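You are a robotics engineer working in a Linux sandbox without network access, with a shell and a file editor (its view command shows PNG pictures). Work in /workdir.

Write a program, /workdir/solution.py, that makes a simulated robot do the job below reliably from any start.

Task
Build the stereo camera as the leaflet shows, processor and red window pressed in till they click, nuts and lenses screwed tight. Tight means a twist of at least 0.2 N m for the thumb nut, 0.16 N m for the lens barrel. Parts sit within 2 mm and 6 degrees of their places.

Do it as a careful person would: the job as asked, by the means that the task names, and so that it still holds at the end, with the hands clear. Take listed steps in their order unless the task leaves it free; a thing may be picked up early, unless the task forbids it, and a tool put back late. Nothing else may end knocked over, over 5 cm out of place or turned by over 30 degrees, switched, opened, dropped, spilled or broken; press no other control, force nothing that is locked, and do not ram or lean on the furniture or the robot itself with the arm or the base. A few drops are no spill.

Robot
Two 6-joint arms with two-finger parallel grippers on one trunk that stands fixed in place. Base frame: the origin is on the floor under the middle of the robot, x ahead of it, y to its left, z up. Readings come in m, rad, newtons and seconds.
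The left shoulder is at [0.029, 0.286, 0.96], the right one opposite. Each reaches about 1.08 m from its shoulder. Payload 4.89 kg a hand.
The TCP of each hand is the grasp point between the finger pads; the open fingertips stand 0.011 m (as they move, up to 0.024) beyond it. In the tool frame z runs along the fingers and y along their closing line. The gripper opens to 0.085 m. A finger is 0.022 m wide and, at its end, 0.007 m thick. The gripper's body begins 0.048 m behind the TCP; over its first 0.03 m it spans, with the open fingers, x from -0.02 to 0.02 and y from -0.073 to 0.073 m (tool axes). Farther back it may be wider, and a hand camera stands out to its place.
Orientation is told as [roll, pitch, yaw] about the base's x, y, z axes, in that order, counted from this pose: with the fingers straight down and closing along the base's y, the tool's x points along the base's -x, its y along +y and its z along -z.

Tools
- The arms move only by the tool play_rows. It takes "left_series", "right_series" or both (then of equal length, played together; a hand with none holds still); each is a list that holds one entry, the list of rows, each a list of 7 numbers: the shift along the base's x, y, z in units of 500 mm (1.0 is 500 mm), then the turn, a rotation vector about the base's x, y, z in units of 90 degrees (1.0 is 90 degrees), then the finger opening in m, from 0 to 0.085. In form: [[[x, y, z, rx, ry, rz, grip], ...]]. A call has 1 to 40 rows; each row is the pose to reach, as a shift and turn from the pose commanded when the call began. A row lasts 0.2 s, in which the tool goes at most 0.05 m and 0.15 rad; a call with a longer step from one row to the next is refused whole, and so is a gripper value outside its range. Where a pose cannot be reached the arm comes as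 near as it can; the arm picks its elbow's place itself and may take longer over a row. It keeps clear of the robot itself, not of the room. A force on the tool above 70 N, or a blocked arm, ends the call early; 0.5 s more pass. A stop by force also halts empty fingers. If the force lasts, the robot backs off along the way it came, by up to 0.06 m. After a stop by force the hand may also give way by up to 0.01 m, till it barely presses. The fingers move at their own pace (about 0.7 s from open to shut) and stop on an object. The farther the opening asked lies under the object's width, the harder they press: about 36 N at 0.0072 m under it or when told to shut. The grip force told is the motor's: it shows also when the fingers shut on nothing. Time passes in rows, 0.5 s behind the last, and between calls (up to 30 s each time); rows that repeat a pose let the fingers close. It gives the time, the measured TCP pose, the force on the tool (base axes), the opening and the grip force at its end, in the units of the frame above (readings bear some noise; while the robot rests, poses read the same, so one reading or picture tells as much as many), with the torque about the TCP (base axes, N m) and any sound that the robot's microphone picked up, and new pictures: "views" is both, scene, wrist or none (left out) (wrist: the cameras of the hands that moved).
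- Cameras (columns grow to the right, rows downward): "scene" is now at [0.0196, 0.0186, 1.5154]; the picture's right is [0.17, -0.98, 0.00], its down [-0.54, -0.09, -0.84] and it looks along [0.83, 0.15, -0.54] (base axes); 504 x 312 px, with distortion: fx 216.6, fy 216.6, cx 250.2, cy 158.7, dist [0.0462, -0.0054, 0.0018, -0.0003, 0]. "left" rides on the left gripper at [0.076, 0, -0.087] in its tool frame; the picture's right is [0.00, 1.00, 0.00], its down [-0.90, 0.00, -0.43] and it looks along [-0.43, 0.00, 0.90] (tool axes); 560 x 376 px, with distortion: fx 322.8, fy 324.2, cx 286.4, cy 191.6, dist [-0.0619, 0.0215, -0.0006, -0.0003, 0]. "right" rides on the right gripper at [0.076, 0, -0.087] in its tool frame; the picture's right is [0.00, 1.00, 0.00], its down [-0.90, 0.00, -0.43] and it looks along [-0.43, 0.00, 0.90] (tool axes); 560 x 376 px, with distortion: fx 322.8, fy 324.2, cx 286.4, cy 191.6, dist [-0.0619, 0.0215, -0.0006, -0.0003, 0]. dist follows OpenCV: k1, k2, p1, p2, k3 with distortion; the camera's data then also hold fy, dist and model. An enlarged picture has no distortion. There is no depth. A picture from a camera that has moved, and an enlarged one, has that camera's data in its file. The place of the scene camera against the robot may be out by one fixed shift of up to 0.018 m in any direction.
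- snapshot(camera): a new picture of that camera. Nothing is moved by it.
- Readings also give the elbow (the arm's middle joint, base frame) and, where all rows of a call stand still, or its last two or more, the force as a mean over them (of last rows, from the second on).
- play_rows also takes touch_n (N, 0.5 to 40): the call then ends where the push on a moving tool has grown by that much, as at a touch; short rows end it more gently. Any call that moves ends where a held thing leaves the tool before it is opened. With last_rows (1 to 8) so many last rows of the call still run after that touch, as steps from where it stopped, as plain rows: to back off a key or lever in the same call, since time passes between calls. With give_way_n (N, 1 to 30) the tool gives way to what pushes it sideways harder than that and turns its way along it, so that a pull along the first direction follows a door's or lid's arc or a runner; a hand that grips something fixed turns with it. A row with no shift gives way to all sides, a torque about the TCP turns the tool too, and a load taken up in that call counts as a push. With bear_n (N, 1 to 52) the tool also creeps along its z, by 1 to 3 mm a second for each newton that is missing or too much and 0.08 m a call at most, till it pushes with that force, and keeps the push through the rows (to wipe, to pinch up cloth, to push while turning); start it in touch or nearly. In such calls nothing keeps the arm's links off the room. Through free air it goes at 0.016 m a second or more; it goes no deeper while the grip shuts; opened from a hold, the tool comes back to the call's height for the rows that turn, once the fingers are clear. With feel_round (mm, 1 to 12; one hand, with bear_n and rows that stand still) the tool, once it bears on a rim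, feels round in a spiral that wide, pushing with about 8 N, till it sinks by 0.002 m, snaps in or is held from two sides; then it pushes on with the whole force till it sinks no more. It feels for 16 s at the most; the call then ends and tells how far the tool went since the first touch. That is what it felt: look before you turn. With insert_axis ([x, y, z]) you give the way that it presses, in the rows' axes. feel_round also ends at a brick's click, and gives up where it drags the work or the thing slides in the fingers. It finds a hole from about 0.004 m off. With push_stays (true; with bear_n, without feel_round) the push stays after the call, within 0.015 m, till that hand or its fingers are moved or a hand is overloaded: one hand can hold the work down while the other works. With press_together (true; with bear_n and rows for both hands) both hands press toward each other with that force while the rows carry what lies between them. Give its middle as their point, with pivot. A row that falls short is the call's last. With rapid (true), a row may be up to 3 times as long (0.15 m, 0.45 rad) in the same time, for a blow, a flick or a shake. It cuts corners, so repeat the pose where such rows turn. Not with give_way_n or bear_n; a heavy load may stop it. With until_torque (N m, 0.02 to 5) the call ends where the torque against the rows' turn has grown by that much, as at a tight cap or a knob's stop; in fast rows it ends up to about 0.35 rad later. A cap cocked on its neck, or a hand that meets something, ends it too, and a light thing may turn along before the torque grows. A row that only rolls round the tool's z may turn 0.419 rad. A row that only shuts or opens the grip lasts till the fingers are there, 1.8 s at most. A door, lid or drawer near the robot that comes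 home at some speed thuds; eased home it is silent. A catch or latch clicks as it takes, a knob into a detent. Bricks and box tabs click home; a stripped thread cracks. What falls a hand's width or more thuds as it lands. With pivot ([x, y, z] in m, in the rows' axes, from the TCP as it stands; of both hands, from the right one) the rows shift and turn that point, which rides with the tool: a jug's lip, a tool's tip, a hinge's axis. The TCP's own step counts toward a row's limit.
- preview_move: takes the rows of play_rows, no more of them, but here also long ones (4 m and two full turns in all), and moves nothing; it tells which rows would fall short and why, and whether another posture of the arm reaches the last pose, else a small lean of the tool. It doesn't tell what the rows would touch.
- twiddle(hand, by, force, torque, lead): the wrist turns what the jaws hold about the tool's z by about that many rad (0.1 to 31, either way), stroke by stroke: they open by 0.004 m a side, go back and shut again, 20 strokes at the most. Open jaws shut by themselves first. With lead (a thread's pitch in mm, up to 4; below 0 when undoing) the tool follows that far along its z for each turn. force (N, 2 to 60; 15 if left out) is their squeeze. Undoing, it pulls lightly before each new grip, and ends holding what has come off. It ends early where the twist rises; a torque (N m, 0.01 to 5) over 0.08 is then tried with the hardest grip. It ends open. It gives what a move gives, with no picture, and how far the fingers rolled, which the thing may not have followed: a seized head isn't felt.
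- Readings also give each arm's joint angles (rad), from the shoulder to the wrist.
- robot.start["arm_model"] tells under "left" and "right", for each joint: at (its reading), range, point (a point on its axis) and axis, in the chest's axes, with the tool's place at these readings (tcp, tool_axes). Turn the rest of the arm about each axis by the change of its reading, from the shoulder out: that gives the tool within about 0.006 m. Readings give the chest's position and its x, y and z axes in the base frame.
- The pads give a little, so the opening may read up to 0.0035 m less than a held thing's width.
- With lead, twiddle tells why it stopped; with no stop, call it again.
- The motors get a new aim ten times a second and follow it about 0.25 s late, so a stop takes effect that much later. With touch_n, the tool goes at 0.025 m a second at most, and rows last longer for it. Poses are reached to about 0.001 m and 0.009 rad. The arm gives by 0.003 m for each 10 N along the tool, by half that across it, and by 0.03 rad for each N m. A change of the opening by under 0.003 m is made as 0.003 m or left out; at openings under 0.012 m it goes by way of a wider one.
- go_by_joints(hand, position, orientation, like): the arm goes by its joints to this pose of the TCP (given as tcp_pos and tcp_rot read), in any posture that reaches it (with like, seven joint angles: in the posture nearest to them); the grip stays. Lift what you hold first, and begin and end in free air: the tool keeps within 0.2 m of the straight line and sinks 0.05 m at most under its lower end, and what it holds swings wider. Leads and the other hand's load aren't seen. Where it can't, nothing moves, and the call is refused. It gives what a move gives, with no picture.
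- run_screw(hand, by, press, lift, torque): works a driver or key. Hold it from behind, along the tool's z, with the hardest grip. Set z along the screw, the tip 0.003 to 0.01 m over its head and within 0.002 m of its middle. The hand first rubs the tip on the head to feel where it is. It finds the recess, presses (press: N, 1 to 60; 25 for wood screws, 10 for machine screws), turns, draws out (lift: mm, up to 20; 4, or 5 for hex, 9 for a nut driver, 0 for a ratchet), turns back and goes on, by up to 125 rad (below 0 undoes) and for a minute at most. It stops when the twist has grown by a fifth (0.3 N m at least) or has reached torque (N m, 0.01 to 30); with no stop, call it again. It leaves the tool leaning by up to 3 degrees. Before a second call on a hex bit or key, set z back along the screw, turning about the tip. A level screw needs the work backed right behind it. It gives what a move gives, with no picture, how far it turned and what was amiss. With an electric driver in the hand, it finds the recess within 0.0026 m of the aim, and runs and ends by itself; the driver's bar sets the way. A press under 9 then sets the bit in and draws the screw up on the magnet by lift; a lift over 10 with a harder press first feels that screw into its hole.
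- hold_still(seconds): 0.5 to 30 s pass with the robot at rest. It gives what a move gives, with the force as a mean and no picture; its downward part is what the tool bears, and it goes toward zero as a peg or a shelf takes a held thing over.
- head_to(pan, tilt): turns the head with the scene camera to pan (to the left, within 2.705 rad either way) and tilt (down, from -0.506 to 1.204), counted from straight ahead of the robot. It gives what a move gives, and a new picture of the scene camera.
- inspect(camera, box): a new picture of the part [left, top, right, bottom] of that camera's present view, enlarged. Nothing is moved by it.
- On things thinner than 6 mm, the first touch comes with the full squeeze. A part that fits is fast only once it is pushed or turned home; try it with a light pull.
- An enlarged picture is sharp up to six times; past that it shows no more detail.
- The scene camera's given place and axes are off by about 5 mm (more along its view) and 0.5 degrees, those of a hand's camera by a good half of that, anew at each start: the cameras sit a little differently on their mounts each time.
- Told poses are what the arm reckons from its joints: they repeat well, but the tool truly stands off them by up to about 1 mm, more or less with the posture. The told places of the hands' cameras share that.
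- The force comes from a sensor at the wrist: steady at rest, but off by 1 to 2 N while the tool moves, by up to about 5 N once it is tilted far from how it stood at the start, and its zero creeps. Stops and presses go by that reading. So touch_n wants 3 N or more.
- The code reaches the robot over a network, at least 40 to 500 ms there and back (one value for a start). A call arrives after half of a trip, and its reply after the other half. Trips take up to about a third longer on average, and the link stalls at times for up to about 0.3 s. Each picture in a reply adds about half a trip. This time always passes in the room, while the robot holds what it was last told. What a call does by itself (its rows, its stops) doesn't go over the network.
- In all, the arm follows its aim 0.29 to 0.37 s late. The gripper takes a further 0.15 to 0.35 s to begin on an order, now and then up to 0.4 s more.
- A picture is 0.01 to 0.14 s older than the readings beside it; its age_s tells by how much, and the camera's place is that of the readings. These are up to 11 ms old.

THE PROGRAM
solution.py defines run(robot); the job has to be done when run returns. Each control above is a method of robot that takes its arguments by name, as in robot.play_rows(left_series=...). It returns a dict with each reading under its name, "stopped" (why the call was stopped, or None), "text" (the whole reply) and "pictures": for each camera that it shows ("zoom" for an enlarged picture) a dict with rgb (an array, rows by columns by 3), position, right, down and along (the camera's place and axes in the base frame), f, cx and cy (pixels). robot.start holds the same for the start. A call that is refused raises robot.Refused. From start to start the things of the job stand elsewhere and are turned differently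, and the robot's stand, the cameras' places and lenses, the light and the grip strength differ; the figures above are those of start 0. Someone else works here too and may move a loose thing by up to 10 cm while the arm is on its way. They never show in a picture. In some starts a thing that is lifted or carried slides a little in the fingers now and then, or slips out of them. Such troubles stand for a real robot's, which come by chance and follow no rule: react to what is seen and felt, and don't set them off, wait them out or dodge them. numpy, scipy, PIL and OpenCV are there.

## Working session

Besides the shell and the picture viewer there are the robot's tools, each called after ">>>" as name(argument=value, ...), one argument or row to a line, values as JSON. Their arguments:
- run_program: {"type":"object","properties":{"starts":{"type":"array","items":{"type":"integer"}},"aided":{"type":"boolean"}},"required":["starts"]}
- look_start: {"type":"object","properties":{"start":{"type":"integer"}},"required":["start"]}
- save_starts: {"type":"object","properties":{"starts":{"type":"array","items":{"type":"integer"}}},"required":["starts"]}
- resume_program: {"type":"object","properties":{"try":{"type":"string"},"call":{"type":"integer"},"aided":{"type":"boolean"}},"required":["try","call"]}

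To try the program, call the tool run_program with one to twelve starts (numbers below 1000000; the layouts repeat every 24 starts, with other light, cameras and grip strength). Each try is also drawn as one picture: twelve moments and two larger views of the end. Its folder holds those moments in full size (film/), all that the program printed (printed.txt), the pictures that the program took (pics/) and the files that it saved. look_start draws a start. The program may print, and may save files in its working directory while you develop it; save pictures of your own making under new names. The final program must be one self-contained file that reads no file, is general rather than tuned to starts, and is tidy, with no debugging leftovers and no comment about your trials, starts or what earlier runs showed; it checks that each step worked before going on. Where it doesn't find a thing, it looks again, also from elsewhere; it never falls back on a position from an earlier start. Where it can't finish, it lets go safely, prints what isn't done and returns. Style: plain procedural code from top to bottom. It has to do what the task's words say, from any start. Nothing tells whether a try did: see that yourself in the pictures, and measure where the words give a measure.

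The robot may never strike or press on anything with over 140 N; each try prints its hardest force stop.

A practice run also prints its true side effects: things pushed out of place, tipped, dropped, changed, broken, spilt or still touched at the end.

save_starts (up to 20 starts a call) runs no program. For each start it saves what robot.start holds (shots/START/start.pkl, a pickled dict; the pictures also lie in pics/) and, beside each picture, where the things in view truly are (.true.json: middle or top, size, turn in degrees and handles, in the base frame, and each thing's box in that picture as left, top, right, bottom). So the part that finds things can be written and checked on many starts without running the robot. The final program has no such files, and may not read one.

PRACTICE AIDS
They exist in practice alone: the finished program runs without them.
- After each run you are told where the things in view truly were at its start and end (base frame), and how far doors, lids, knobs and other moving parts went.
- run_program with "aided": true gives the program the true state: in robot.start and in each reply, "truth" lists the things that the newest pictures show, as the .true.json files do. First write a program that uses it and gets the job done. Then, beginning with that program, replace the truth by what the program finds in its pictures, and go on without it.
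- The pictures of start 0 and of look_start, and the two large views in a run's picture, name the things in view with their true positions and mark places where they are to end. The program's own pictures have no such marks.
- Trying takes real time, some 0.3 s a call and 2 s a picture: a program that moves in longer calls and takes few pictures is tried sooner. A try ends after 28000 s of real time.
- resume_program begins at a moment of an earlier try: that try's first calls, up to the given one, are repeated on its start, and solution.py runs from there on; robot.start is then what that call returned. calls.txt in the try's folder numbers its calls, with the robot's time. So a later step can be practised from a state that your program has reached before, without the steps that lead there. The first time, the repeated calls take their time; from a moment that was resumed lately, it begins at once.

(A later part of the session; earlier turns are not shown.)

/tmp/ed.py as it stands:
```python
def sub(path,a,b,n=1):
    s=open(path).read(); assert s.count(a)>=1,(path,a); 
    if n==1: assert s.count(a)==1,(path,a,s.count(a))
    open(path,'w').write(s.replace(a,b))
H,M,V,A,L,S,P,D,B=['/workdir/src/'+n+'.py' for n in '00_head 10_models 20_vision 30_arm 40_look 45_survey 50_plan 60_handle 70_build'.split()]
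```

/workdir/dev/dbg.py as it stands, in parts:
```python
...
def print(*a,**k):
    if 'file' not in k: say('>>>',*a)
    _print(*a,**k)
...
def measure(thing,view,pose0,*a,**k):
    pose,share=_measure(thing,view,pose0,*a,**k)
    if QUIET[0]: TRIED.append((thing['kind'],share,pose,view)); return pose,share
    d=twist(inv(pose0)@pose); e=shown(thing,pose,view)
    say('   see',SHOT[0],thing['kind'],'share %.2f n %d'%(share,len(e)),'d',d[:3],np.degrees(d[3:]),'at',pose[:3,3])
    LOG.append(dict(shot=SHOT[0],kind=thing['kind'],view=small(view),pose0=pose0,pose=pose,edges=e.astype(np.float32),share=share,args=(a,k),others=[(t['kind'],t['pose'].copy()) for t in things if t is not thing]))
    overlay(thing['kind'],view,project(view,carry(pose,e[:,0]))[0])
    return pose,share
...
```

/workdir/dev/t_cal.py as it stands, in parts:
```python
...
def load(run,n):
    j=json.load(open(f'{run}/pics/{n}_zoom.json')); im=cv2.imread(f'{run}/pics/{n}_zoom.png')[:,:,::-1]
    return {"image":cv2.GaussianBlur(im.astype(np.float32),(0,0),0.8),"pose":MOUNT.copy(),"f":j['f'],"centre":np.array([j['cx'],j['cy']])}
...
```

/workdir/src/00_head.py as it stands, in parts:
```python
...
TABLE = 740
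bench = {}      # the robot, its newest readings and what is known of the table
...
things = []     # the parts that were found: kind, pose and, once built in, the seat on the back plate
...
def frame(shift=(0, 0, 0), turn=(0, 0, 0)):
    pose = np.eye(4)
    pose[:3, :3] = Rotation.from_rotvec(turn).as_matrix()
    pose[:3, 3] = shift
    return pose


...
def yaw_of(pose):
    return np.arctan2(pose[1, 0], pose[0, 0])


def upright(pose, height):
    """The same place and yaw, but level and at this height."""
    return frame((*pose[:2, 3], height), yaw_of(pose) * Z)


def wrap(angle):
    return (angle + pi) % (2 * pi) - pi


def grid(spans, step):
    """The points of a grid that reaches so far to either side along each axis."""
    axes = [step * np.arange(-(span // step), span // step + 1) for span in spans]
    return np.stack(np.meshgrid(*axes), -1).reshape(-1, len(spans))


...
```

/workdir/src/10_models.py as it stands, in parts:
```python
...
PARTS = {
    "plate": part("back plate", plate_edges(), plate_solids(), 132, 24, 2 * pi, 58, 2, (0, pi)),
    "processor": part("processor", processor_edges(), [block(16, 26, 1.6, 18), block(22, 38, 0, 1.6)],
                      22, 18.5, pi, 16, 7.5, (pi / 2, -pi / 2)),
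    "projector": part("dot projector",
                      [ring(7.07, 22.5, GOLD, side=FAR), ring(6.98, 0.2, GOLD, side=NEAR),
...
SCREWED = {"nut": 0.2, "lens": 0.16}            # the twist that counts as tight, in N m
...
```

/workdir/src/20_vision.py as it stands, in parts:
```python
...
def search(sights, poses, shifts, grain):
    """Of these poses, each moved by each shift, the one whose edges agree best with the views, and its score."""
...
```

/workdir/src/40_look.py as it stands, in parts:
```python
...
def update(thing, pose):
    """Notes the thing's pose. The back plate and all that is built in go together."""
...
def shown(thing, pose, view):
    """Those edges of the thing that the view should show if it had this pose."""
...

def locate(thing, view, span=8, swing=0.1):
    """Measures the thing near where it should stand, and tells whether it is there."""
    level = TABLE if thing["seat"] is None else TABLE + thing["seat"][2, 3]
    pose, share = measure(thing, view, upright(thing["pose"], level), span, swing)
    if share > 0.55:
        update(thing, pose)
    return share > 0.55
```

```bash
cd /workdir; python3 dev/margins.py 055 | cut -c1-260; n=$(grep -n "=== step 10" runs/055_start133/trace.txt | head -1 | cut -d: -f1); tail -n +$n runs/055_start133/trace.txt | sed 's/array//g; s/np.float64//g; s/  */ /g' | cut -c1-200 | head -70
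```

```text
055_start132 l99 r99 found 13 | low boar2:boar.03#54 nut7:nut.48#95 | off  | stuck {} | press {} | strokes [7, 7, 5, 5]
055_start133 l00 r00 found 13 | low lens10:cove.66#116 lens10:cove.66#120 lens10:cove.01#131 lens10:cove.02#132 lens10:cove.00#133 lens10:cove.02#134 lens10:cove.02#135 lens10:cove.02#136 lens10:cove.01#137 lens10:cove.03#140 lens10:cove.00#141 lens10:cove.03#
055_start134 l00 r00 found 13 | low boar3:boar.61#47 cove6:cove.24#73 lens10:cove.23#121 lens11:cove.26#136 | off  | stuck {'filt4': 1} | press {} | strokes [7, 7, 5, 5]
055_start135 l94 l00 r98 found 13 | low  | off  | stuck {} | press {} | strokes [7, 7, 5, 5]
055_start136 l92 l97 r99 found 13 | low proc0:proc.57#19 | off  | stuck {} | press {} | strokes [7, 8, 5, 5]
055_start137 l00 r00 found 13 | low cove6:cove.61#76 | off  | stuck {'filt5': 1} | press {} | strokes [7, 7, 5, 5]
055_start138 l00 r00 found 13 | low  | off  | stuck {} | press {} | strokes [8, 8, 5, 5]
055_start139 l99 r00 found 13 | low cove6:cove.48#64 | off  | stuck {} | press {} | strokes [7, 7, 5, 5]
055_start140 l99 r00 found 13 | low  | off  | stuck {'boar2': 1} | press {} | strokes [7, 7, 5, 5]
055_start141 l00 r99 found 13 | low  | off  | stuck {'proj1': 1, 'boar3': 1} | press {} | strokes [8, 7, 5, 5]
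055_start142 l00 r97 found 13 | low nut8:nut.66#76 | off  | stuck {} | press {} | strokes [7, 7, 5, 5]
055_start143 l98 r00 found 13 | low nut8:plat.58#100 | off  | stuck {'proj1': 1} | press {} | strokes [7, 8, 5, 5]
[ 982 c494] === step 10 lens 55
[ 982 c494] pick ('right', 'lens', ([ 866.71, -278.38]), 'lean 0.00', 'posture', ([106.24, 0.01, -0.01]))
[ 990 c498] see 107 lens share 0.97 n 107 d [-0.39 -0.11 0.21] [ 0. 0.01 -0. ] at [ 866.32 -278.49 740.21]
[ 997 c502] see 108 lens share 0.95 n 106 d [0. 0.4 0.05] [ 0.03 -0.1 0. ] at [ 866.32 -278.09 740.26]
[ 997 c502] route [[866, -278], [720, -20], [855, 22]]
[1009 c506] see 109 cover share 0.97 n 164 d [ 0.21 -0.1 -0.1 ] [-0.05 -0.05 -0.01] at [819.46 66.37 749.9 ]
[1009 c507] see 110 lens share 0.98 n 106 d [0.04 0.01 0.05] [ 0.01 -0.12 0. ] at [854.73 21.57 805.21]
[1014 c510] see 111 lens share 0.90 n 107 d [-0.1 -0.01 0.06] [-0.03 0.1 -0. ] at [821.55 11.49 787.47]
[1016 c511] settle 1 [0.21 0.09 0.03] [0.52 0.52 0.13] -> [ 0.24 -0.01 -0.07] [ 0.11 -0.11 0.13]
[1018 c512] right {'touch_n': 4} p [822.2 11.2 823.1] F [1.1 0.7 0.5] T [-0.18 0.13 -0.01] gap 32.4/44 row 6 (right hand): the force on the tool changed by as much as was a load [55.12 0.52 42.92] rol
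[1018 c512] landed lens [-0.12 -0.54 4.63] [ 0.17 -0.11 0.13]
[1018 c512] let_go p [822.2 11.2 823.1] F [1.1 0.7 0.5] T [-0.18 0.13 -0.01] gap 32.4/44 row 6 (right hand): the force on the tool changed by as much as was a load [55.12 0.52 42.92]
[1020 c513] confirm ('lens', 42.5)
[1024 c516] see 112 cover share 1.00 n 188 d [0.52 0.29 0.53] [0.18 0.27 0.13] at [819.78 65.86 750.53]
[1024 c517] see 113 lens share 0.96 n 107 d [ 0.05 0.25 -0.02] [-0.17 0.13 -0. ] at [822.17 11.02 782.76]
[1024 c517] truth []
[1042 c524] right {'until_torque': 0.1} p [822.3 11. 822.8] F [-0.3 0.2 1.9] T [-0.18 -0.16 0.03] gap 32.4/44 roll -2.69
[1059 c529] right {'until_torque': 0.1} p [822.1 11. 821.4] F [0. 0.2 1.7] T [-0.17 0.11 0.02] gap 32.4/44 roll -2.69
[1074 c534] right {'until_torque': 0.1} p [822.3 11.5 820.8] F [1.8 0. 1.7] T [-0.12 -0.17 0.04] gap 32.4/44 roll -2.69
[1090 c539] right {'until_torque': 0.1} p [822.3 11.3 819.7] F [ 0.6 -0.1 2.2] T [-0.1 0.07 0.03] gap 32.4/44 roll -2.69
[1103 c544] right {'until_torque': 0.1} p [822.1 10.9 819.2] F [2.3 0.4 0.7] T [-0.14 0.1 -0.06] gap 32.0/44 row 15 (right hand): the torque grew by the amount asked; the command roll -0.70
[1105 c546] STROKE lens 0.1 True []
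[1114 c550] right {'until_torque': 0.18, 'bear_n': 13.049999999999999} p [822.4 11. 822.7] F [1.1 0.9 0.2] T [-0.1 0.16 -0.2 ] gap 32.0/44 row 7 (right hand): the torque grew by the amount asked; the 
[1116 c552] STROKE lens 0.18 True []
[1126 c556] right {'until_torque': 0.28, 'bear_n': 13.23} p [823.3 11.2 822.1] F [1.2 1.5 0.3] T [-0.13 0.04 -0.3 ] gap 32.0/44 row 10 (right hand): the torque grew by the amount asked; the command ro
[1127 c558] STROKE lens 0.28 True []
[1127 c558] confirm ('lens', 38.5)
[1132 c561] see 114 cover share 0.70 n 170 d [1.26 9.87 0.05] [ 0.03 0.17 -6.29] at [829.58 65.15 750.05]
[1132 c562] see 115 lens share 0.94 n 104 d [-3.53 1.09 0.44] [-0.2 0.21 -0. ] at [822.37 10.56 778.82]
[1132 c562] forget lens [826.04 10.18 778.43]
[1132 c562] truth []
[1132 c562] >>> Setback: the lens barrel does not sit right
[1132 c562] take_stock 
[1141 c565] see 116 cover share 0.66 n 354 d [ 0.6 -3.67 0.03] [ 0.03 0.03 -2.62] at [825.88 64.79 750.03]
[1144 c566] look_around ('left', ([766.1, 10.5, 999.7]))
[1144 c567] truth []
[1159 c573] make_out 117 lens [826. 10.] 18s *(0.66 t0 [822. 10. 795.]) -
[1159 c573] truth []
[1159 c573] way_up lens right tilt 0 -> 0 tool z [ 0.2 0.11 -0.97] [ 0. 0.23 -0.97] opening ((32.0), 16) spot [ 760. -180. 740.] 7s
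[1201 c579] set_down ('right', ([ 760., -180.]), '60')
[1201 c579] route [[818, 8], [717, 17], [760, -185]]
[1203 c580] right {} p [817.7 8.1 863.7] F [ 1.5 0.5 -0.2] T [-0.05 0.2 0.01] gap 0.0/36 row 7 (right hand): the held thing left the tool; the commanded pose load [54.6 2.59 81.48] roll 0.19
[1203 c580] let_go p [817.7 8.1 863.7] F [ 1.5 0.5 -0.2] T [-0.05 0.2 0.01] gap 0.0/36 row 7 (right hand): the held thing left the tool; the commanded pose load [54.6 2.59 81.48]
[1205 c581] forget lens [822.44 10.2 821.48]
[1205 c581] >>> Setback: the lens barrel slipped out of the fingers
[1205 c581] take_stock 
[1214 c584] see 120 cover share 0.66 n 354 d [ 6.37 -0.25 0.02] [0.04 0.02 1.79] at [824.93 58.49 750.02]
[1216 c585] look_around ('left', ([762.3, 10.3, 999.8]))
[1216 c586] truth []
[1231 c592] make_out 121 lens [822. 10.] 22s *(0.68 t0 [823. 4. 795.]) (0.37 t178 [824. 3. 798.])
[1231 c592] truth []
[1231 c592] way_up lens right tilt 0 -> 0 tool z [ 0.19 0.11 -0.98] [ 0. 0.23 -0.97] opening ((32.0), 16) spot [ 760. -200. 740.] 9s
[1278 c598] set_down ('right', ([ 760., -200.]), '60')
[1278 c598] route [[819, 1], [717, -23], [760, -205]]
[1292 c603] right {'touch_n': 4} p [ 761.8 -204.7 811.6] F [-0.3 1.1 -0.3] T [-0.19 -0.05 0.07] gap 32.4/44 row 3 (right hand): the force on the tool changed by as much as was a load [261.52 -42.7 29.
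[1292 c603] let_go p [ 761.8 -204.7 811.6] F [-0.3 1.1 -0.3] T [-0.19 -0.05 0.07] gap 32.4/44 row 3 (right hand): the force on the tool changed by as much as was a load [261.52 -42.7 29.72]
[1294 c604] forget lens [ 761.85 -198.89 769.63]
[1296 c605] forget lens [ 761.85 -198.89 769.63]
[1303 c607] look_around ('right', ([ 702.1, -198.6, 1000.3]))
[1303 c608] truth []
[1317 c614] make_out 124 lens [ 762. -199.] 30s - - - - - -
[1317 c614] truth []
[1317 c614] === step 10 lens 55
[1317 c614] pick ('right', 'lens', ([ 977.3 , -100.62]), 'lean 0.45', 'posture', ([55.45, 0.19, 0.07]))
[1354 c617] see 127 lens share 0.99 n 112 d [-0.65 -0.58 0.38] [ 0.04 -0.26 0. ] at [ 976.64 -101.21 740.38]
[1360 c621] see 128 lens share 0.97 n 111 d [0.17 0.42 0.19] [ 0.15 -0.28 -0. ] at [ 976.81 -100.78 740.57]
[1360 c621] set_down ('right', ([ 900., -140.]), '-0')
[1372 c625] right {'touch_n': 4} p [ 896.6 -141.2 770.7] F [1.5 1. 1. ] T [-0.12 0.17 -0.02] gap 32.4/44 row 12 (right hand): the force on the tool changed by as much as was load [192.27 90.57 0.62] r
[1372 c625] let_go p [ 896.6 -141.2 770.7] F [1.5 1. 1. ] T [-0.12 0.17 -0.02] gap 32.4/44 row 12 (right hand): the force on the tool changed by as much as was load [192.27 90.57 0.62]
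[1376 c627] pick ('right', 'lens', ([ 900.16, -140.29]), 'lean 0.00', 'posture', ([38.78, 0.17, 0.09]))
```

```bash
cd /workdir; export OMP_NUM_THREADS=1 OPENBLAS_NUM_THREADS=1; cat > dev/t_work.py <<'E'
import sys,glob,pickle,time
exec(''.join(open(p).read() for p in sorted(glob.glob('/workdir/src/[0-9]*.py'))))
np.set_printoptions(suppress=True,linewidth=220,precision=2)
S={}
for r in sorted(glob.glob('runs/05[245]_*')):
    if '133' in r: continue
    for l in pickle.load(open(r+'/log.pkl','rb')):
        if l['kind'] in PARTS and 'args' in l: S.setdefault((l['kind'],str(l['args'][0])),[]).append((round(float(l['share']),2),r[-3:],l['shot']))
for k,v in sorted(S.items()): v.sort(); print(k,len(v),'med',v[len(v)//2][0],' '.join('%.2f(%s#%d)'%x for x in v[:9] if x[0]<0.86))
E
python3 dev/t_work.py | cut -c1-230
```

```text
('board', '(12, 0.1)') 52 med 0.99 
('board', '(2, 0.03)') 110 med 0.92 0.61(134#47) 0.75(132#47) 0.77(120#42) 0.80(120#57) 0.81(138#43) 0.81(139#42) 0.81(143#59) 0.81(t14#47) 0.81(t38#48)
('board', '(3, 0.05, 0.2)') 69 med 0.92 0.84(121#40) 0.85(132#59)
('board', '(4,)') 52 med 0.96 0.84(134#55) 0.84(t14#49)
('board', '(8, 0.1)') 123 med 0.98 0.00(123#32) 0.03(132#54)
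('cover', '(12, 0.1)') 156 med 0.97 0.23(134#121) 0.26(134#136) 0.40(125#137) 0.49(t15#105) 0.82(121#106) 0.83(132#158)
('cover', '(120, 0.7)') 1 med 1.0 
('cover', '(2, 0.03)') 55 med 0.93 0.24(134#73) 0.48(139#64) 0.61(137#76)
('cover', '(3, 0.05, 0.2)') 39 med 0.95 0.84(130#66) 0.85(128#62)
('cover', '(4,)') 26 med 0.96 
('cover', '(8, 0.1)') 234 med 0.96 0.24(t15#107) 0.72(130#127) 0.83(135#108) 0.84(127#99) 0.84(127#111) 0.84(134#126) 0.84(134#131) 0.84(141#106) 0.84(t14#111)
('filter', '(2, 0.03)') 104 med 0.96 
('filter', '(3, 0.05, 0.2)') 61 med 0.96 0.84(140#56)
('filter', '(4,)') 52 med 1.0 
('filter', '(8, 0.1)') 61 med 1.0 
('lens', '(2, 0.03)') 106 med 0.95 0.71(125#124) 0.74(134#127) 0.85(131#98)
('lens', '(3, 0.05, 0.2)') 67 med 0.97 0.78(120#122)
('lens', '(4,)') 104 med 0.96 
('lens', '(8, 0.1)') 67 med 0.95 
('nut', '(2, 0.03)') 105 med 0.84 0.48(132#95) 0.79(127#80) 0.79(141#77) 0.80(131#66) 0.80(139#80) 0.80(140#75) 0.80(140#76) 0.80(142#68) 0.80(t38#85)
('nut', '(3, 0.05, 0.2)') 63 med 0.84 0.66(142#76) 0.77(129#75) 0.79(t38#72) 0.81(123#84) 0.81(131#64) 0.81(t38#82) 0.82(124#66) 0.82(125#82) 0.82(127#77)
('nut', '(4,)') 104 med 0.9 0.79(120#100) 0.82(130#83) 0.82(130#95) 0.82(131#69) 0.83(120#98) 0.83(121#76) 0.83(126#83) 0.83(130#93) 0.83(137#107)
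('nut', '(8, 0.1)') 63 med 0.99 
('plate', '(12, 0.1)') 234 med 1.0 0.68(132#118) 0.68(135#82) 0.68(135#84) 0.68(t15#84) 0.69(120#87) 0.71(132#120) 0.71(135#72) 0.71(143#103) 0.71(t15#86)
('plate', '(3, 0.05, 0.2)') 6 med 0.99 
('plate', '(8, 0.1)') 219 med 1.0 0.58(143#100) 0.75(143#57) 0.79(143#46) 0.80(120#35) 0.84(132#67) 0.84(143#28) 0.85(128#40) 0.85(143#50) 0.85(143#82)
('processor', '(2, 0.03)') 56 med 1.0 0.57(136#19) 0.76(143#20) 0.76(t15#22)
('processor', '(3, 0.05, 0.2)') 30 med 1.0 0.76(125#15) 0.76(138#17) 0.76(143#18) 0.76(t15#20) 0.78(125#20) 0.81(143#16) 0.82(121#15)
('processor', '(4,)') 52 med 0.98 
('processor', '(8, 0.1)') 30 med 1.0 
('projector', '(2, 0.03)') 53 med 0.96 
('projector', '(3, 0.05, 0.2)') 30 med 0.96 
('projector', '(4,)') 26 med 1.0 
('projector', '(8, 0.1)') 31 med 1.0 0.00(122#22)
('window', '(2, 0.03)') 54 med 0.99 0.73(124#89)
('window', '(3, 0.05, 0.2)') 33 med 0.97 0.77(131#84) 0.81(132#124)
('window', '(4,)') 52 med 1.0 
('window', '(8, 0.1)') 33 med 1.0 0.85(131#83)
```

```bash
cd /workdir; export OMP_NUM_THREADS=1 OPENBLAS_NUM_THREADS=1; python3 - <<'E'
exec(open('/tmp/ed.py').read())
sub(L,'''def locate(thing, view, span=8, swing=0.1):
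    """Measures the thing near where it should stand, and tells whether it is there."""
    level = TABLE if thing["seat"] is None else TABLE + thing["seat"][2, 3]
    pose, share = measure(thing, view, upright(thing["pose"], level), span, swing)
    if share > 0.55:
        update(thing, pose)
    return share > 0.55
''','''def locate(thing, view, span=8, swing=0.1, needed=0.55):
    """Measures the thing near where it should stand, and tells whether it is there."""
    level = TABLE if thing["seat"] is None else TABLE + thing["seat"][2, 3]
    pose, share = measure(thing, view, upright(thing["pose"], level), span, swing)
    if share > needed:
        update(thing, pose)
    return share > needed


def follow_turn(thing, pivot, view):
    """Finds how far the thing has turned along with a part that was tightened at the pivot."""
    tries = []
    for rough in grid([0.8], 0.2):
        poses = [frame(pivot, turn * Z) @ frame(-pivot) @ thing["pose"] for turn in rough + grid([0.11], 0.02)]
        edges = shown(thing, poses[len(poses) // 2], view)
        tries.append(search([(view, edges)], poses, grid((2, 2, 0), 2), 2))
    update(thing, max(tries, key=lambda found: found[1])[0])
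''')
E
cat > dev/t_work2.py <<'E'
import sys,glob,pickle,time
exec(''.join(open(p).read() for p in sorted(glob.glob('/workdir/src/[0-9]*.py'))))
np.set_printoptions(suppress=True,linewidth=220,precision=1)
def big(v): return dict(v,image=cv2.imdecode(v['image'],1).astype(np.float32))
def scene(l):
    things.clear(); work=l['pose0']@frame(-(10 if l['kind']=='cover' else 0)*Z); bench['work']=work
    th=dict(kind=l['kind'],pose=l['pose0'],seat=inv(work)@l['pose0']); things.append(th)
    for k,p in l['others']:
        s=inv(work)@p; things.append(dict(kind=k,pose=p,seat=s if abs(s[0,3])<130 and abs(s[1,3])<3 else None))
    return th
if __name__=='__main__':
  for r in sorted(sum((glob.glob('runs/%s*'%a) for a in sys.argv[1:]),[])):
    LG=[l for l in pickle.load(open(r+'/log.pkl','rb')) if 'args' in l]; out=[]
    for a,b,c in zip(LG,LG[1:],LG[2:]):
        if a['args'][0]==(12,0.1) and b['kind'] in SCREWED and b['args'][0]==(4,) and b['pose0'][2,3]-TABLE<(16 if b['kind']=='nut' else 40):
            th=scene(a); v=big(a['view']); y0=yaw_of(th['pose'])
            piv=min((p for k,p in a['others'] if k==b['kind']),key=lambda p:norm(p[:2,3]-b['pose'][:2,3]))[:3,3]
            t=time.time(); follow_turn(th,piv,v); y1=yaw_of(th['pose'])
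            p,s=measure(th,v,th['pose'],12); t=time.time()-t
            th=scene(c); v=big(c['view']); t2=time.time(); pw,sw=measure(th,v,th['pose'],120,0.7); t2=time.time()-t2
            out.append('%s %.0f %.2f(%.2f) w%.2f(%.2f) %.1f'%(b['kind'][0],np.degrees(wrap(yaw_of(p)-y0)),s,a['share'],sw,c['share'],np.degrees(wrap(yaw_of(pw)-yaw_of(p)))))
    print(r[-3:],' | '.join(out),'t %.1f %.1f'%(t,t2),flush=True)
E
python3 dev/t_work2.py 052 054 > /tmp/a.txt & python3 dev/t_work2.py 055 > /tmp/b.txt; wait; cat /tmp/a.txt /tmp/b.txt
```

```text
t14 n 0 1.00(1.00) w0.98(0.99) -0.1 | n -0 1.00(1.00) w0.98(1.00) 0.0 | l 3 0.97(0.97) w0.97(0.98) -0.1 | l 0 0.88(0.88) w0.90(0.98) -0.0 t 0.7 1.5
t15 n -0 1.00(1.00) w0.99(0.99) -0.0 | n 0 0.69(0.71) w0.99(0.99) -0.0 | l -11 0.95(0.49) w0.99(0.24) -0.0 | l -0 0.98(1.00) w0.98(0.99) -0.1 t 0.6 1.6
t38 n -0 1.00(1.00) w0.98(0.98) -0.2 | n -0 1.00(1.00) w0.96(0.98) -0.3 | l -3 1.00(1.00) w0.97(0.98) 0.1 | l -2 0.86(0.86) w0.97(0.99) -0.2 t 0.6 1.4
120 n -0 0.83(0.83) w0.99(0.98) -0.0 | n -0 1.00(1.00) w0.98(0.99) -0.0 | l 3 0.97(0.99) w0.99(0.98) 0.1 | l -2 0.96(0.97) w0.96(0.95) 0.2 t 0.5 1.4
121 n 0 0.89(0.89) w0.88(0.89) 0.1 | n -0 0.94(1.00) w0.90(0.91) -0.2 | l 0 0.84(0.90) w0.86(0.86) 0.0 | l -0 0.91(0.93) w0.86(0.87) 0.0 t 0.5 1.4
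122 n -0 1.00(1.00) w0.95(0.95) -0.2 | n -0 1.00(1.00) w0.99(0.99) -0.1 | l 1 0.99(1.00) w0.96(0.96) 0.0 | l -0 0.99(1.00) w0.97(0.96) -0.1 t 0.5 1.5
123 n 0 1.00(1.00) w0.93(0.96) 0.1 | n -0 1.00(1.00) w0.97(0.97) -0.1 | l 0 0.91(0.94) w0.89(0.96) -0.0 | l -0 0.97(0.99) w0.93(0.93) 0.3 t 0.5 1.4
124 n -0 1.00(1.00) w0.98(0.99) -0.3 | n -0 1.00(1.00) w0.99(1.00) -0.2 | l -2 0.93(0.98) w0.98(0.99) 0.1 | l -2 0.97(1.00) w0.95(0.99) 0.3 t 0.5 1.4
125 n -0 0.98(1.00) w0.97(0.99) 0.2 | n -0 1.00(1.00) w0.99(1.00) 0.0 | l -0 0.98(0.95) w0.98(0.99) 0.0 | l 9 1.00(0.40) w0.96(0.98) -0.2 t 0.4 1.3
126 n -0 1.00(1.00) w0.98(0.98) 0.2 | n -0 1.00(1.00) w0.97(0.99) 0.2 | l 0 0.99(1.00) w1.00(1.00) -0.1 | l -0 1.00(1.00) w0.99(1.00) 0.2 t 0.5 1.4
127 n -0 1.00(1.00) w0.99(0.99) 0.1 | n 0 1.00(1.00) w0.99(0.99) 0.1 | l 6 0.94(0.94) w0.97(0.97) -0.0 | l -0 0.98(1.00) w0.97(0.97) 0.0 t 0.5 1.0
128 n -1 1.00(1.00) w0.97(0.97) 0.2 | n -0 1.00(1.00) w0.98(0.99) 0.2 | l -7 0.94(0.96) w0.93(0.98) 0.0 | l 2 0.96(0.91) w0.98(1.00) -0.1 t 0.5 1.8
129 n -0 1.00(1.00) w0.99(1.00) 0.2 | n -0 1.00(1.00) w0.99(1.00) 0.2 | l -4 0.99(0.99) w1.00(1.00) 0.1 | l -0 0.99(1.00) w1.00(0.99) -0.1 t 0.5 1.6
130 n -0 1.00(1.00) w0.91(0.91) 0.1 | n 0 1.00(1.00) w0.94(0.93) -0.1 | l -0 0.86(0.88) w0.94(0.97) 0.4 | l 0 0.93(0.96) w0.78(0.72) 0.3 t 0.4 1.1
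131 n 0 1.00(1.00) w0.98(0.99) -0.1 | n -0 1.00(1.00) w0.99(1.00) -0.2 | l -0 1.00(0.99) w0.97(0.99) 0.1 | l -0 0.98(1.00) w0.99(0.99) -0.0 t 0.4 1.2
132 n 0 1.00(1.00) w0.99(1.00) -0.2 | n -0 0.71(0.71) w1.00(1.00) 0.2 | l -1 0.96(0.99) w0.98(0.98) 0.1 | l -5 0.96(0.83) w0.93(0.97) 0.0 t 0.6 1.5
133 n -0 1.00(1.00) w0.96(0.97) -0.0 | n -0 1.00(1.00) w0.97(0.99) -0.1 | l -8 0.99(0.70) w0.65(0.66) -0.7 t 0.6 5.3
134 n -0 1.00(1.00) w0.94(0.95) -0.2 | n -0 1.00(1.00) w0.95(0.96) -0.1 | l -9 1.00(0.23) w0.91(0.94) 0.2 | l -10 0.96(0.26) w0.87(0.91) -0.1 t 0.5 1.3
135 n -0 0.97(1.00) w0.99(0.99) 0.0 | n -0 0.68(0.68) w0.99(0.99) -0.4 | l -6 0.91(0.90) w0.91(0.99) -0.1 | l -1 1.00(1.00) w0.94(1.00) -0.0 t 0.5 1.1
136 n -0 1.00(1.00) w0.98(0.97) -0.0 | n -0 1.00(1.00) w0.98(0.98) 0.2 | l 0 0.98(0.99) w0.97(0.98) 0.1 | l -2 0.99(0.99) w0.98(1.00) 0.0 t 0.5 1.5
137 n -0 1.00(1.00) w0.94(0.95) -0.5 | n 0 1.00(1.00) w0.95(0.95) -0.3 | l 0 0.92(0.94) w0.91(0.89) -0.0 | l -1 0.91(0.99) w0.93(0.93) 0.2 t 0.4 1.4
138 n -0 1.00(1.00) w1.00(0.98) -0.0 | n -0 0.98(1.00) w0.98(0.99) -0.2 | l -0 0.99(0.99) w0.93(0.95) 0.1 | l 0 1.00(1.00) w0.90(0.99) -0.0 t 0.5 1.2
139 n -0 1.00(1.00) w1.00(0.99) 0.1 | n 0 1.00(1.00) w1.00(1.00) 0.2 | l -0 0.99(0.99) w1.00(1.00) 0.0 | l -3 1.00(1.00) w0.99(1.00) 0.2 t 0.4 1.3
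140 n -0 1.00(1.00) w1.00(1.00) 0.2 | n -0 0.91(0.93) w0.92(0.92) 0.3 | l -1 1.00(1.00) w0.99(1.00) 0.1 | l -1 0.95(0.98) w0.92(0.94) -0.5 t 0.4 1.1
141 n 0 1.00(1.00) w0.99(0.99) 0.1 | n 0 1.00(1.00) w0.95(0.98) 0.2 | l 8 0.98(0.99) w1.00(0.99) -0.2 | l -7 0.97(1.00) w1.00(0.99) 0.1 t 0.5 1.7
142 n -0 0.85(0.93) w0.98(0.99) 0.1 | n -0 1.00(1.00) w0.99(1.00) 0.3 | l -1 0.98(0.99) w0.97(0.99) -0.2 | l -0 1.00(1.00) w0.98(1.00) 0.0 t 0.6 1.4
143 n -0 0.84(0.81) w0.95(0.95) -0.3 | n -0 0.83(0.83) w0.98(0.98) -0.2 | l -3 0.89(0.95) w0.96(0.97) -0.1 | l -0 0.98(0.95) w0.96(0.98) 0.3 t 0.5 1.5
```

```bash
cd /workdir; python3 dev/tight.py 048 052 | cut -c1-200; n=$(grep -n "=== step 11" runs/054_start125/trace.txt | tail -1 | cut -d: -f1); tail -n +$n runs/054_start125/trace.txt | sed 's/array//g; s/np.float64//g; s/  */ /g; s/(right hand): the torque grew by the amount asked;//; s/(left hand): the torque grew by the amount asked;//' | grep -A8 "STROKE lens 0.1 " | cut -c1-200
```

```text
048_start106 g 36 nut   24 T-T [787, 784, 786] | nut   18 TT  [786, 786] | lens   -7 TT   | lens   -6 TT  
048_start72 g 39 nut   22 T-T [785, 783, 784] | nut   19 T-T [784, 783, 786] | lens   -7 TT   | lens   -8 TT  
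048_start73 g 37 nut   22 TT  [785, 784] | nut   18 TT  [785, 784] | lens   -6 TT   | lens   -6 TT  
048_start75 g 35 nut   28 T---- [785, 783, 783, 782, 783] | nut   20 T--T [784, 782, 783, 785] | lens   36 TT   | lens   -2 TT  
048_start76 g 29 nut   20 T---- [785, 783, 782, 783, 784] | nut   15 T---- [785, 782, 782, 782, 783] | lens   -5 TT   | lens   -6 TT  
048_start77 g 36 nut   23 TT  [786, 785] | nut   21 T-T [786, 784, 785] | lens   -5 TT   | lens   -5 TT  
048_start78 g 30 nut   27 T---- [786, 783, 783, 782, 783] | nut   19 T---- [784, 783, 783, 782, 783] | lens   -5 TT   | lens   -7 TT  
048_start82 g 23 nut   23 T---- [785, 783, 783, 783, 784] | nut   15 T---- [784, 784, 783, 783, 783] | lens   -9 TT   | lens   -4 TT  
052_start14 g 42 nut   22 TT  [786, 785] | nut   19 TT  [786, 786] | lens   -4 TT   | lens   -7 TT  
052_start15 g 26 nut   22 T---- [785, 783, 784, 783, 783] | nut   15 T---- [783, 782, 781, 781, 781] | lens   -7 TT   | lens   -4 TT  
052_start38 g 32 nut   27 T---- [785, 783, 782, 781, 780] | nut   16 T---- [786, 782, 783, 782, 781] | lens   -6 TT   | lens   -5 TT  
[1246 c662] STROKE lens 0.1 True []
[1252 c666] right {'until_torque': 0.18, 'bear_n': 13.469999999999999} p [833.5 -21.5 822.6] F [0. 0.7 2.5] T [-0.1 0. -0.29] gap 32.4/45 row 4  the commande roll 0.32
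[1254 c668] STROKE lens 0.18 True []
[1260 c672] right {'until_torque': 0.28, 'bear_n': 13.2} p [833.7 -21.5 822.8] F [ 1.2 -0.5 1.1] T [ 0. 0.03 -0.29] gap 32.0/45 row 5  the commande roll 0.22
[1262 c674] STROKE lens 0.28 True []
[1262 c674] confirm ('lens', 38.5)
[1266 c677] see 137 cover share 0.40 n 70 d [-0.72 4.63 -0.01] [ 0.01 -0.02 6.45] at [815.94 30.09 749.99]
[1266 c678] see 138 lens share 0.96 n 107 d [-0.22 -0.34 0.31] [-0.3 0.06 0. ] at [833.03 -21.89 778.81]
[1266 c678] truth []
```

```bash
cd /workdir; wc -l src/*.py; cat /tmp/ed.py; cat src/70_build.py
```

```text
  123 src/00_head.py
  211 src/10_models.py
   92 src/20_vision.py
  127 src/30_arm.py
  181 src/40_look.py
  222 src/45_survey.py
  322 src/50_plan.py
  147 src/60_handle.py
  279 src/70_build.py
 1704 total
def sub(path,a,b,n=1):
    s=open(path).read(); assert s.count(a)>=1,(path,a); 
    if n==1: assert s.count(a)==1,(path,a,s.count(a))
    open(path,'w').write(s.replace(a,b))
H,M,V,A,L,S,P,D,B=['/workdir/src/'+n+'.py' for n in '00_head 10_models 20_vision 30_arm 40_look 45_survey 50_plan 60_handle 70_build'.split()]
# ---------------------------------------------------------------- Building in

NUDGES = [frame(), *(frame(turn=0.005 * way) for way in (Z, -Z)), *(frame(0.7 * way) for way in (Y, -Y, X, -X))]


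def base_of(step):
    """The part that this step's part goes into."""
    if step["kind"] == "filter":
        return built("board", step["x"])
    return built("cover" if step["kind"] in ("window", "lens") else "plate", 0)


def find_work(hand):
    """Looks from high up for where the camera lies now."""
    top = built("cover", 0) or built("plate", 0)
    for yaw in (0, 1.5, -1.5):
        rise_over(hand, *top["pose"][:2, 3] - 60 * frame(turn=yaw * Z)[:2, 0], 200, yaw)
        view = zoom(hand, top["pose"][:3, 3], 240)
        if locate(top, view) or locate(top, view, 120, 0.7):
            return


def sight_place(hand, step, end):
    """Holds the part just beside its place, so that the camera can measure what it goes into."""
    over = raised(end, step["over"] - step["rest"] + 15) @ inv(hands[hand]["in_hand"])
    if step["kind"] == "cover":
        inward = np.sign(end[:3, 1] @ (hands[hand]["shoulder"] - end[:3, 3])) * end[:3, 1]
        aside, point, radius = frame(80 * inward) @ over @ frame(-45 * X), carry(over, 70 * X), 90
    else:
        aside, point, radius = over @ frame(-(PARTS[step["kind"]]["radius"] + 18) * X), end[:3, 3], 42
    travel(hand, raised(aside, max(0, clear_height(hand, [aside]) - aside[2, 3])))
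    if not locate(base_of(step), zoom(hand, (*point[:2], end[2, 3]), radius)):
        raise Setback(f"the {name_of(base_of(step))} is not where it was")


def placing(hand, place, height):
    """The upright pose of the tool that holds its load at this height over the place."""
    pose = upright(place, TABLE + height) @ inv(hands[hand]["in_hand"])
    return upright(pose @ DOWN, pose[2, 3]) @ DOWN


def insert(step):
    """Brings the step's part, lowers it into its place by feel and lets go. Gives the hand, which stays there."""
    hand, end = fetch(step["kind"], bench["work"] @ frame((step["x"], 0, step["rest"])))
    thing, seat = hands[hand]["load"], inv(bench["work"]) @ end
    short = 1 if step["kind"] in PRESSED else 0
    sight_place(hand, step, end)
    check_hold(hand)
    for nudge in NUDGES:
        place = bench["work"] @ nudge @ seat
        over = placing(hand, place, step["over"])
        go(hand, raised(over, max(aim(hand)[2, 3] - over[2, 3], 3)), 18)
        free = move(hand, over, 4, touch_n=6)
        check_hold(hand)
        if free:
            settle(hand, placing(hand, place, step["over"]))
        move(hand, raised(aim(hand), step["rest"] + (short or -2) - height_of(thing)), 1.2, touch_n=4)
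        if height_of(thing) > step["rest"] + short + 1.4:
            bear(hand, 5)
        if height_of(thing) < step["entered"]:
            let_go(hand, RELEASE_ROOM)
            thing["seat"] = seat
            return hand
        go(hand, raised(aim(hand), over[2, 3] + 3 - aim(hand)[2, 3]), 4)
    set_aside(hand)
    lose(thing)
    raise Setback(f"the {name_of(thing)} does not go into its place")


def confirm(hand, step, height):
    """Lifts the hand and makes sure that the step's part sits in its place, at this height."""
    thing = built(step["kind"], step["x"])
    model = PARTS[thing["kind"]]
    hands[hand]["opening"] = max(hands[hand]["opening"], model["width"] + RELEASE_ROOM)
    go(hand, raised(aim(hand), model["height"] + 8), 10)
    set_fingers(hand, model["width"] + 30)
    if step["kind"] != "cover":
        locate(base_of(step), zoom(hand, thing["pose"][:3, 3], 75), 12)
    place = bench["work"] @ frame((step["x"], 0, height), yaw_of(thing["seat"]) * Z)
    pose, share = measure(thing, close_up(hand, thing, 12), place, 4, tilt=0.01)
    off = twist(inv(place) @ pose)
    if share < 0.5 or norm(off[:3]) > 1.6 or norm(off[3:]) > 0.07:
        lose(thing)
        raise Setback(f"the {model['name']} does not sit right")
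    thing.update(pose=pose, seat=inv(bench["work"]) @ place)


def come_over(thing):
    """Brings a hand over a part that is built in, measures it there and gives the hand."""
    model, options = PARTS[thing["kind"]], takes(thing, thing["pose"], RELEASE_ROOM)
    if not options:
        raise Setback(f"neither hand can get at the {model['name']}")
    _, hand, hold = options[0]
    hover(hand, thing, hold, model["width"] + FINGER_ROOM)
    if not locate(thing, close_up(hand, thing, 14)):
        lose(thing)
        raise Setback(f"the {model['name']} is no longer in its place")
    return hand


def down_at(hand, point):
    """The tool straight down at the point, turned as it is now."""
    return frame(point, yaw_of(aim(hand) @ DOWN) * Z) @ DOWN


def press(hand, thing):
    """Pushes the part home with the shut fingertips, harder each time, until it clicks."""
    top = down_at(hand, carry(thing["pose"], (PRESSED[thing["kind"]] + tip_reach(0)) * Z))
    set_fingers(hand, 0)
    go(hand, raised(top, 7), 10)
    move(hand, raised(top, -3), 1.2, touch_n=3)
    for force in (20, 32, 45):
        bear(hand, force)
        if bench["clicked"]:
            break
    go(hand, raised(aim(hand), 10), 4)
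    if not bench["clicked"]:
        raise Setback(f"the {name_of(thing)} has not clicked")


def stroke(hand, thing, angle, pace, torque, push=0):
    """Takes a new grip on the part and turns it clockwise by the angle, following its thread and bearing down
    with the push, as a share of the grip. Tells whether the twist rose to the torque before the end."""
    model = PARTS[thing["kind"]]
    point = carry(thing["pose"], (model["grip_at"] + tip_reach(model["width"]) + (3 if push else 0)) * Z)
    if spin(hand, down_at(hand, point), angle / 2, 0.4):
        raise Setback(f"the fingers met something beside the {model['name']}")
    settle(hand, down_at(hand, point))
    set_fingers(hand, 0)
    if abs(gap_of(hand) - model["width"]) > 2.5:
        raise Setback(f"the fingers missed the {model['name']}")
    bearing = {"bear_n": push * float(reading(hand, "finger_force"))} if push else {}
    stopped = spin(hand, raised(aim(hand), -0.4), -angle / 2, pace, PITCH, until_torque=torque, **bearing)
    set_fingers(hand, model["width"] + 8)
    if stopped and "torque" not in stopped:
        raise Setback(f"the {hand} arm was stopped: {stopped}")
    return bool(stopped)


def tighten(hand, thing, angle, pace, torque):
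    """Makes up to four slow strokes, bearing down so that the camera does not turn along, and tells whether
    the twist rose to the torque."""
    return any(stroke(hand, thing, angle, pace, torque, 0.3) for _ in range(4))


def screw(hand, thing, step):
    """Runs the part down its thread, makes sure that it is tight and adds a margin."""
    model, tight = PARTS[thing["kind"]], SCREWED[thing["kind"]]
    around = down_at(hand, carry(thing["pose"], (model["grip_at"] + tip_reach(model["width"])) * Z))
    set_fingers(hand, model["width"] + 8)
    go(hand, raised(around, model["height"]), 10)
    if not move(hand, around, 4, touch_n=6):
        raise Setback(f"the fingers met something beside the {model['name']}")
    for _ in range(int((step["rest"] - step["home"]) / PITCH) + 7):
        stiff = stroke(hand, thing, 5.4, 0.4, 0.1)
        thing["seat"][2, 3] = max(thing["seat"][2, 3] - PITCH * (2.7 - roll_of(hand)) / (2 * pi), step["home"])
        update(thing, upright(thing["pose"], TABLE + thing["seat"][2, 3]))
        if stiff and tighten(hand, thing, 0.7, 0.05, tight + 0.02):
            tighten(hand, thing, 0.55, 0.07, tight + 0.12)
            return
    raise Setback(f"the {model['name']} does not get tight")


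def carry_out(step):
    thing = built(step["kind"], step["x"])
    if thing is None:
        bench["clicked"] = False
        hand = insert(step)
        confirm(hand, step, step["rest"])
        thing = built(step["kind"], step["x"])
    else:
        hand = come_over(thing)
    if step["kind"] in PRESSED:
        press(hand, thing)
        confirm(hand, step, step["home"])
    if step["kind"] in SCREWED:
        screw(hand, thing, step)
        confirm(hand, step, step["home"])
        find_work(hand)


# ---------------------------------------------------------------- The job

def set_up(robot):
    bench.update(robot=robot, readings=robot.start, bare=np.zeros(CELLS.shape[:2], np.uint8), lost={}, clicked=False)
    for hand in SIDES:
        picture = robot.start["pictures"][hand]
        shoulder = np.add(robot.start["chest position"], robot.start["arm_model"][hand]["point"][0])
        hands[hand] = {"aim": tool(hand), "load": None, "opening": 85, "out": True, "shoulder": 1000 * shoulder,
                       "mount": inv(tool(hand)) @ camera_pose(picture), "size": np.array(picture["rgb"].shape[1::-1]),
                       "f": picture["f"], "centre": np.array([picture["cx"], picture["cy"]])}


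def look_over_table():
    for hand, side in SIDES.items():
        best = 0
        for x, y in ((680, 300), (680, 200), (620, 120), (740, 400), (740, 100)):
            rise_over(hand, x, side * y, 210)
            share, mount = calibrate(hand)
            if share > best:
                best, hands[hand]["mount"] = share, mount
            if best > 0.96:
                break
        if best < 0.8:
            raise Setback(f"the {hand} camera does not make out the fingers")
    survey()


def stretch_to_spare(pose):
    """How far the places on a back plate that lies so stay short of the nearer arm's full stretch and the leaflet."""
    places = [carry(pose, step["x"] * X) for step in STEPS]
    return min(min(max(stretch_left(hand, at) for hand in SIDES), DEEPEST + 25 - on_table(at)[0]) for at in places)


def lay_out_plate():
    """The camera is built where the back plate lies, unless that is too far off."""
    plate = find("plate")[0]
    if stretch_to_spare(plate["pose"]) < 25:
        relay(plate, plate["pose"][:3, 3], lambda spot: stretch_to_spare(spot) > 60)
        plate = find("plate")[0]
    if stretch_to_spare(plate["pose"]) < 5:
        raise Setback("the back plate cannot be brought within reach")
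    plate["seat"] = np.eye(4)
    update(plate, plate["pose"])


def free_hands():
    """Puts what a hand holds down on the table, or opens it from around what is fast."""
    for hand in SIDES:
        if hands[hand]["load"]:
            set_aside(hand)
        elif hands[hand]["opening"] == 0:
            set_fingers(hand, gap_of(hand) + 8)


def take_stock():
    """After a setback: frees the hands, looks again at where it happened and at the work, and sets things right."""
    last = [tool(hand) for hand in SIDES if hands[hand]["out"]]
    free_hands()
    if "work" in bench:
        find_work(hand_for(bench["work"]))
    if last and not bench["lost"]:
        scan(hand_for(last[0]), last[0][0, 3] - 60, last[0][1, 3])
    recover()


def persist(action, *arguments):
    """Tries the action again after each setback, and tells whether it came off."""
    for attempt in range(8):
        try:
            if attempt:
                take_stock()
            action(*arguments)
            return True
        except Setback as setback:
            print("Setback:", setback)
    return False


def withdraw():
    free_hands()
    for hand in SIDES:
        park(hand)


def run(robot):
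    set_up(robot)
    if not find_table():
        print("Not done: the table is not to be seen, so nothing is built.")
        return
    undone = list(STEPS)
    if persist(look_over_table) and persist(lay_out_plate):
        while undone and persist(carry_out, undone[0]):
            undone.pop(0)
    persist(withdraw)
    if undone:
        print("Not done:", ", ".join(PARTS[step["kind"]]["name"] for step in undone))
    else:
        print("The stereo camera is built.")
```

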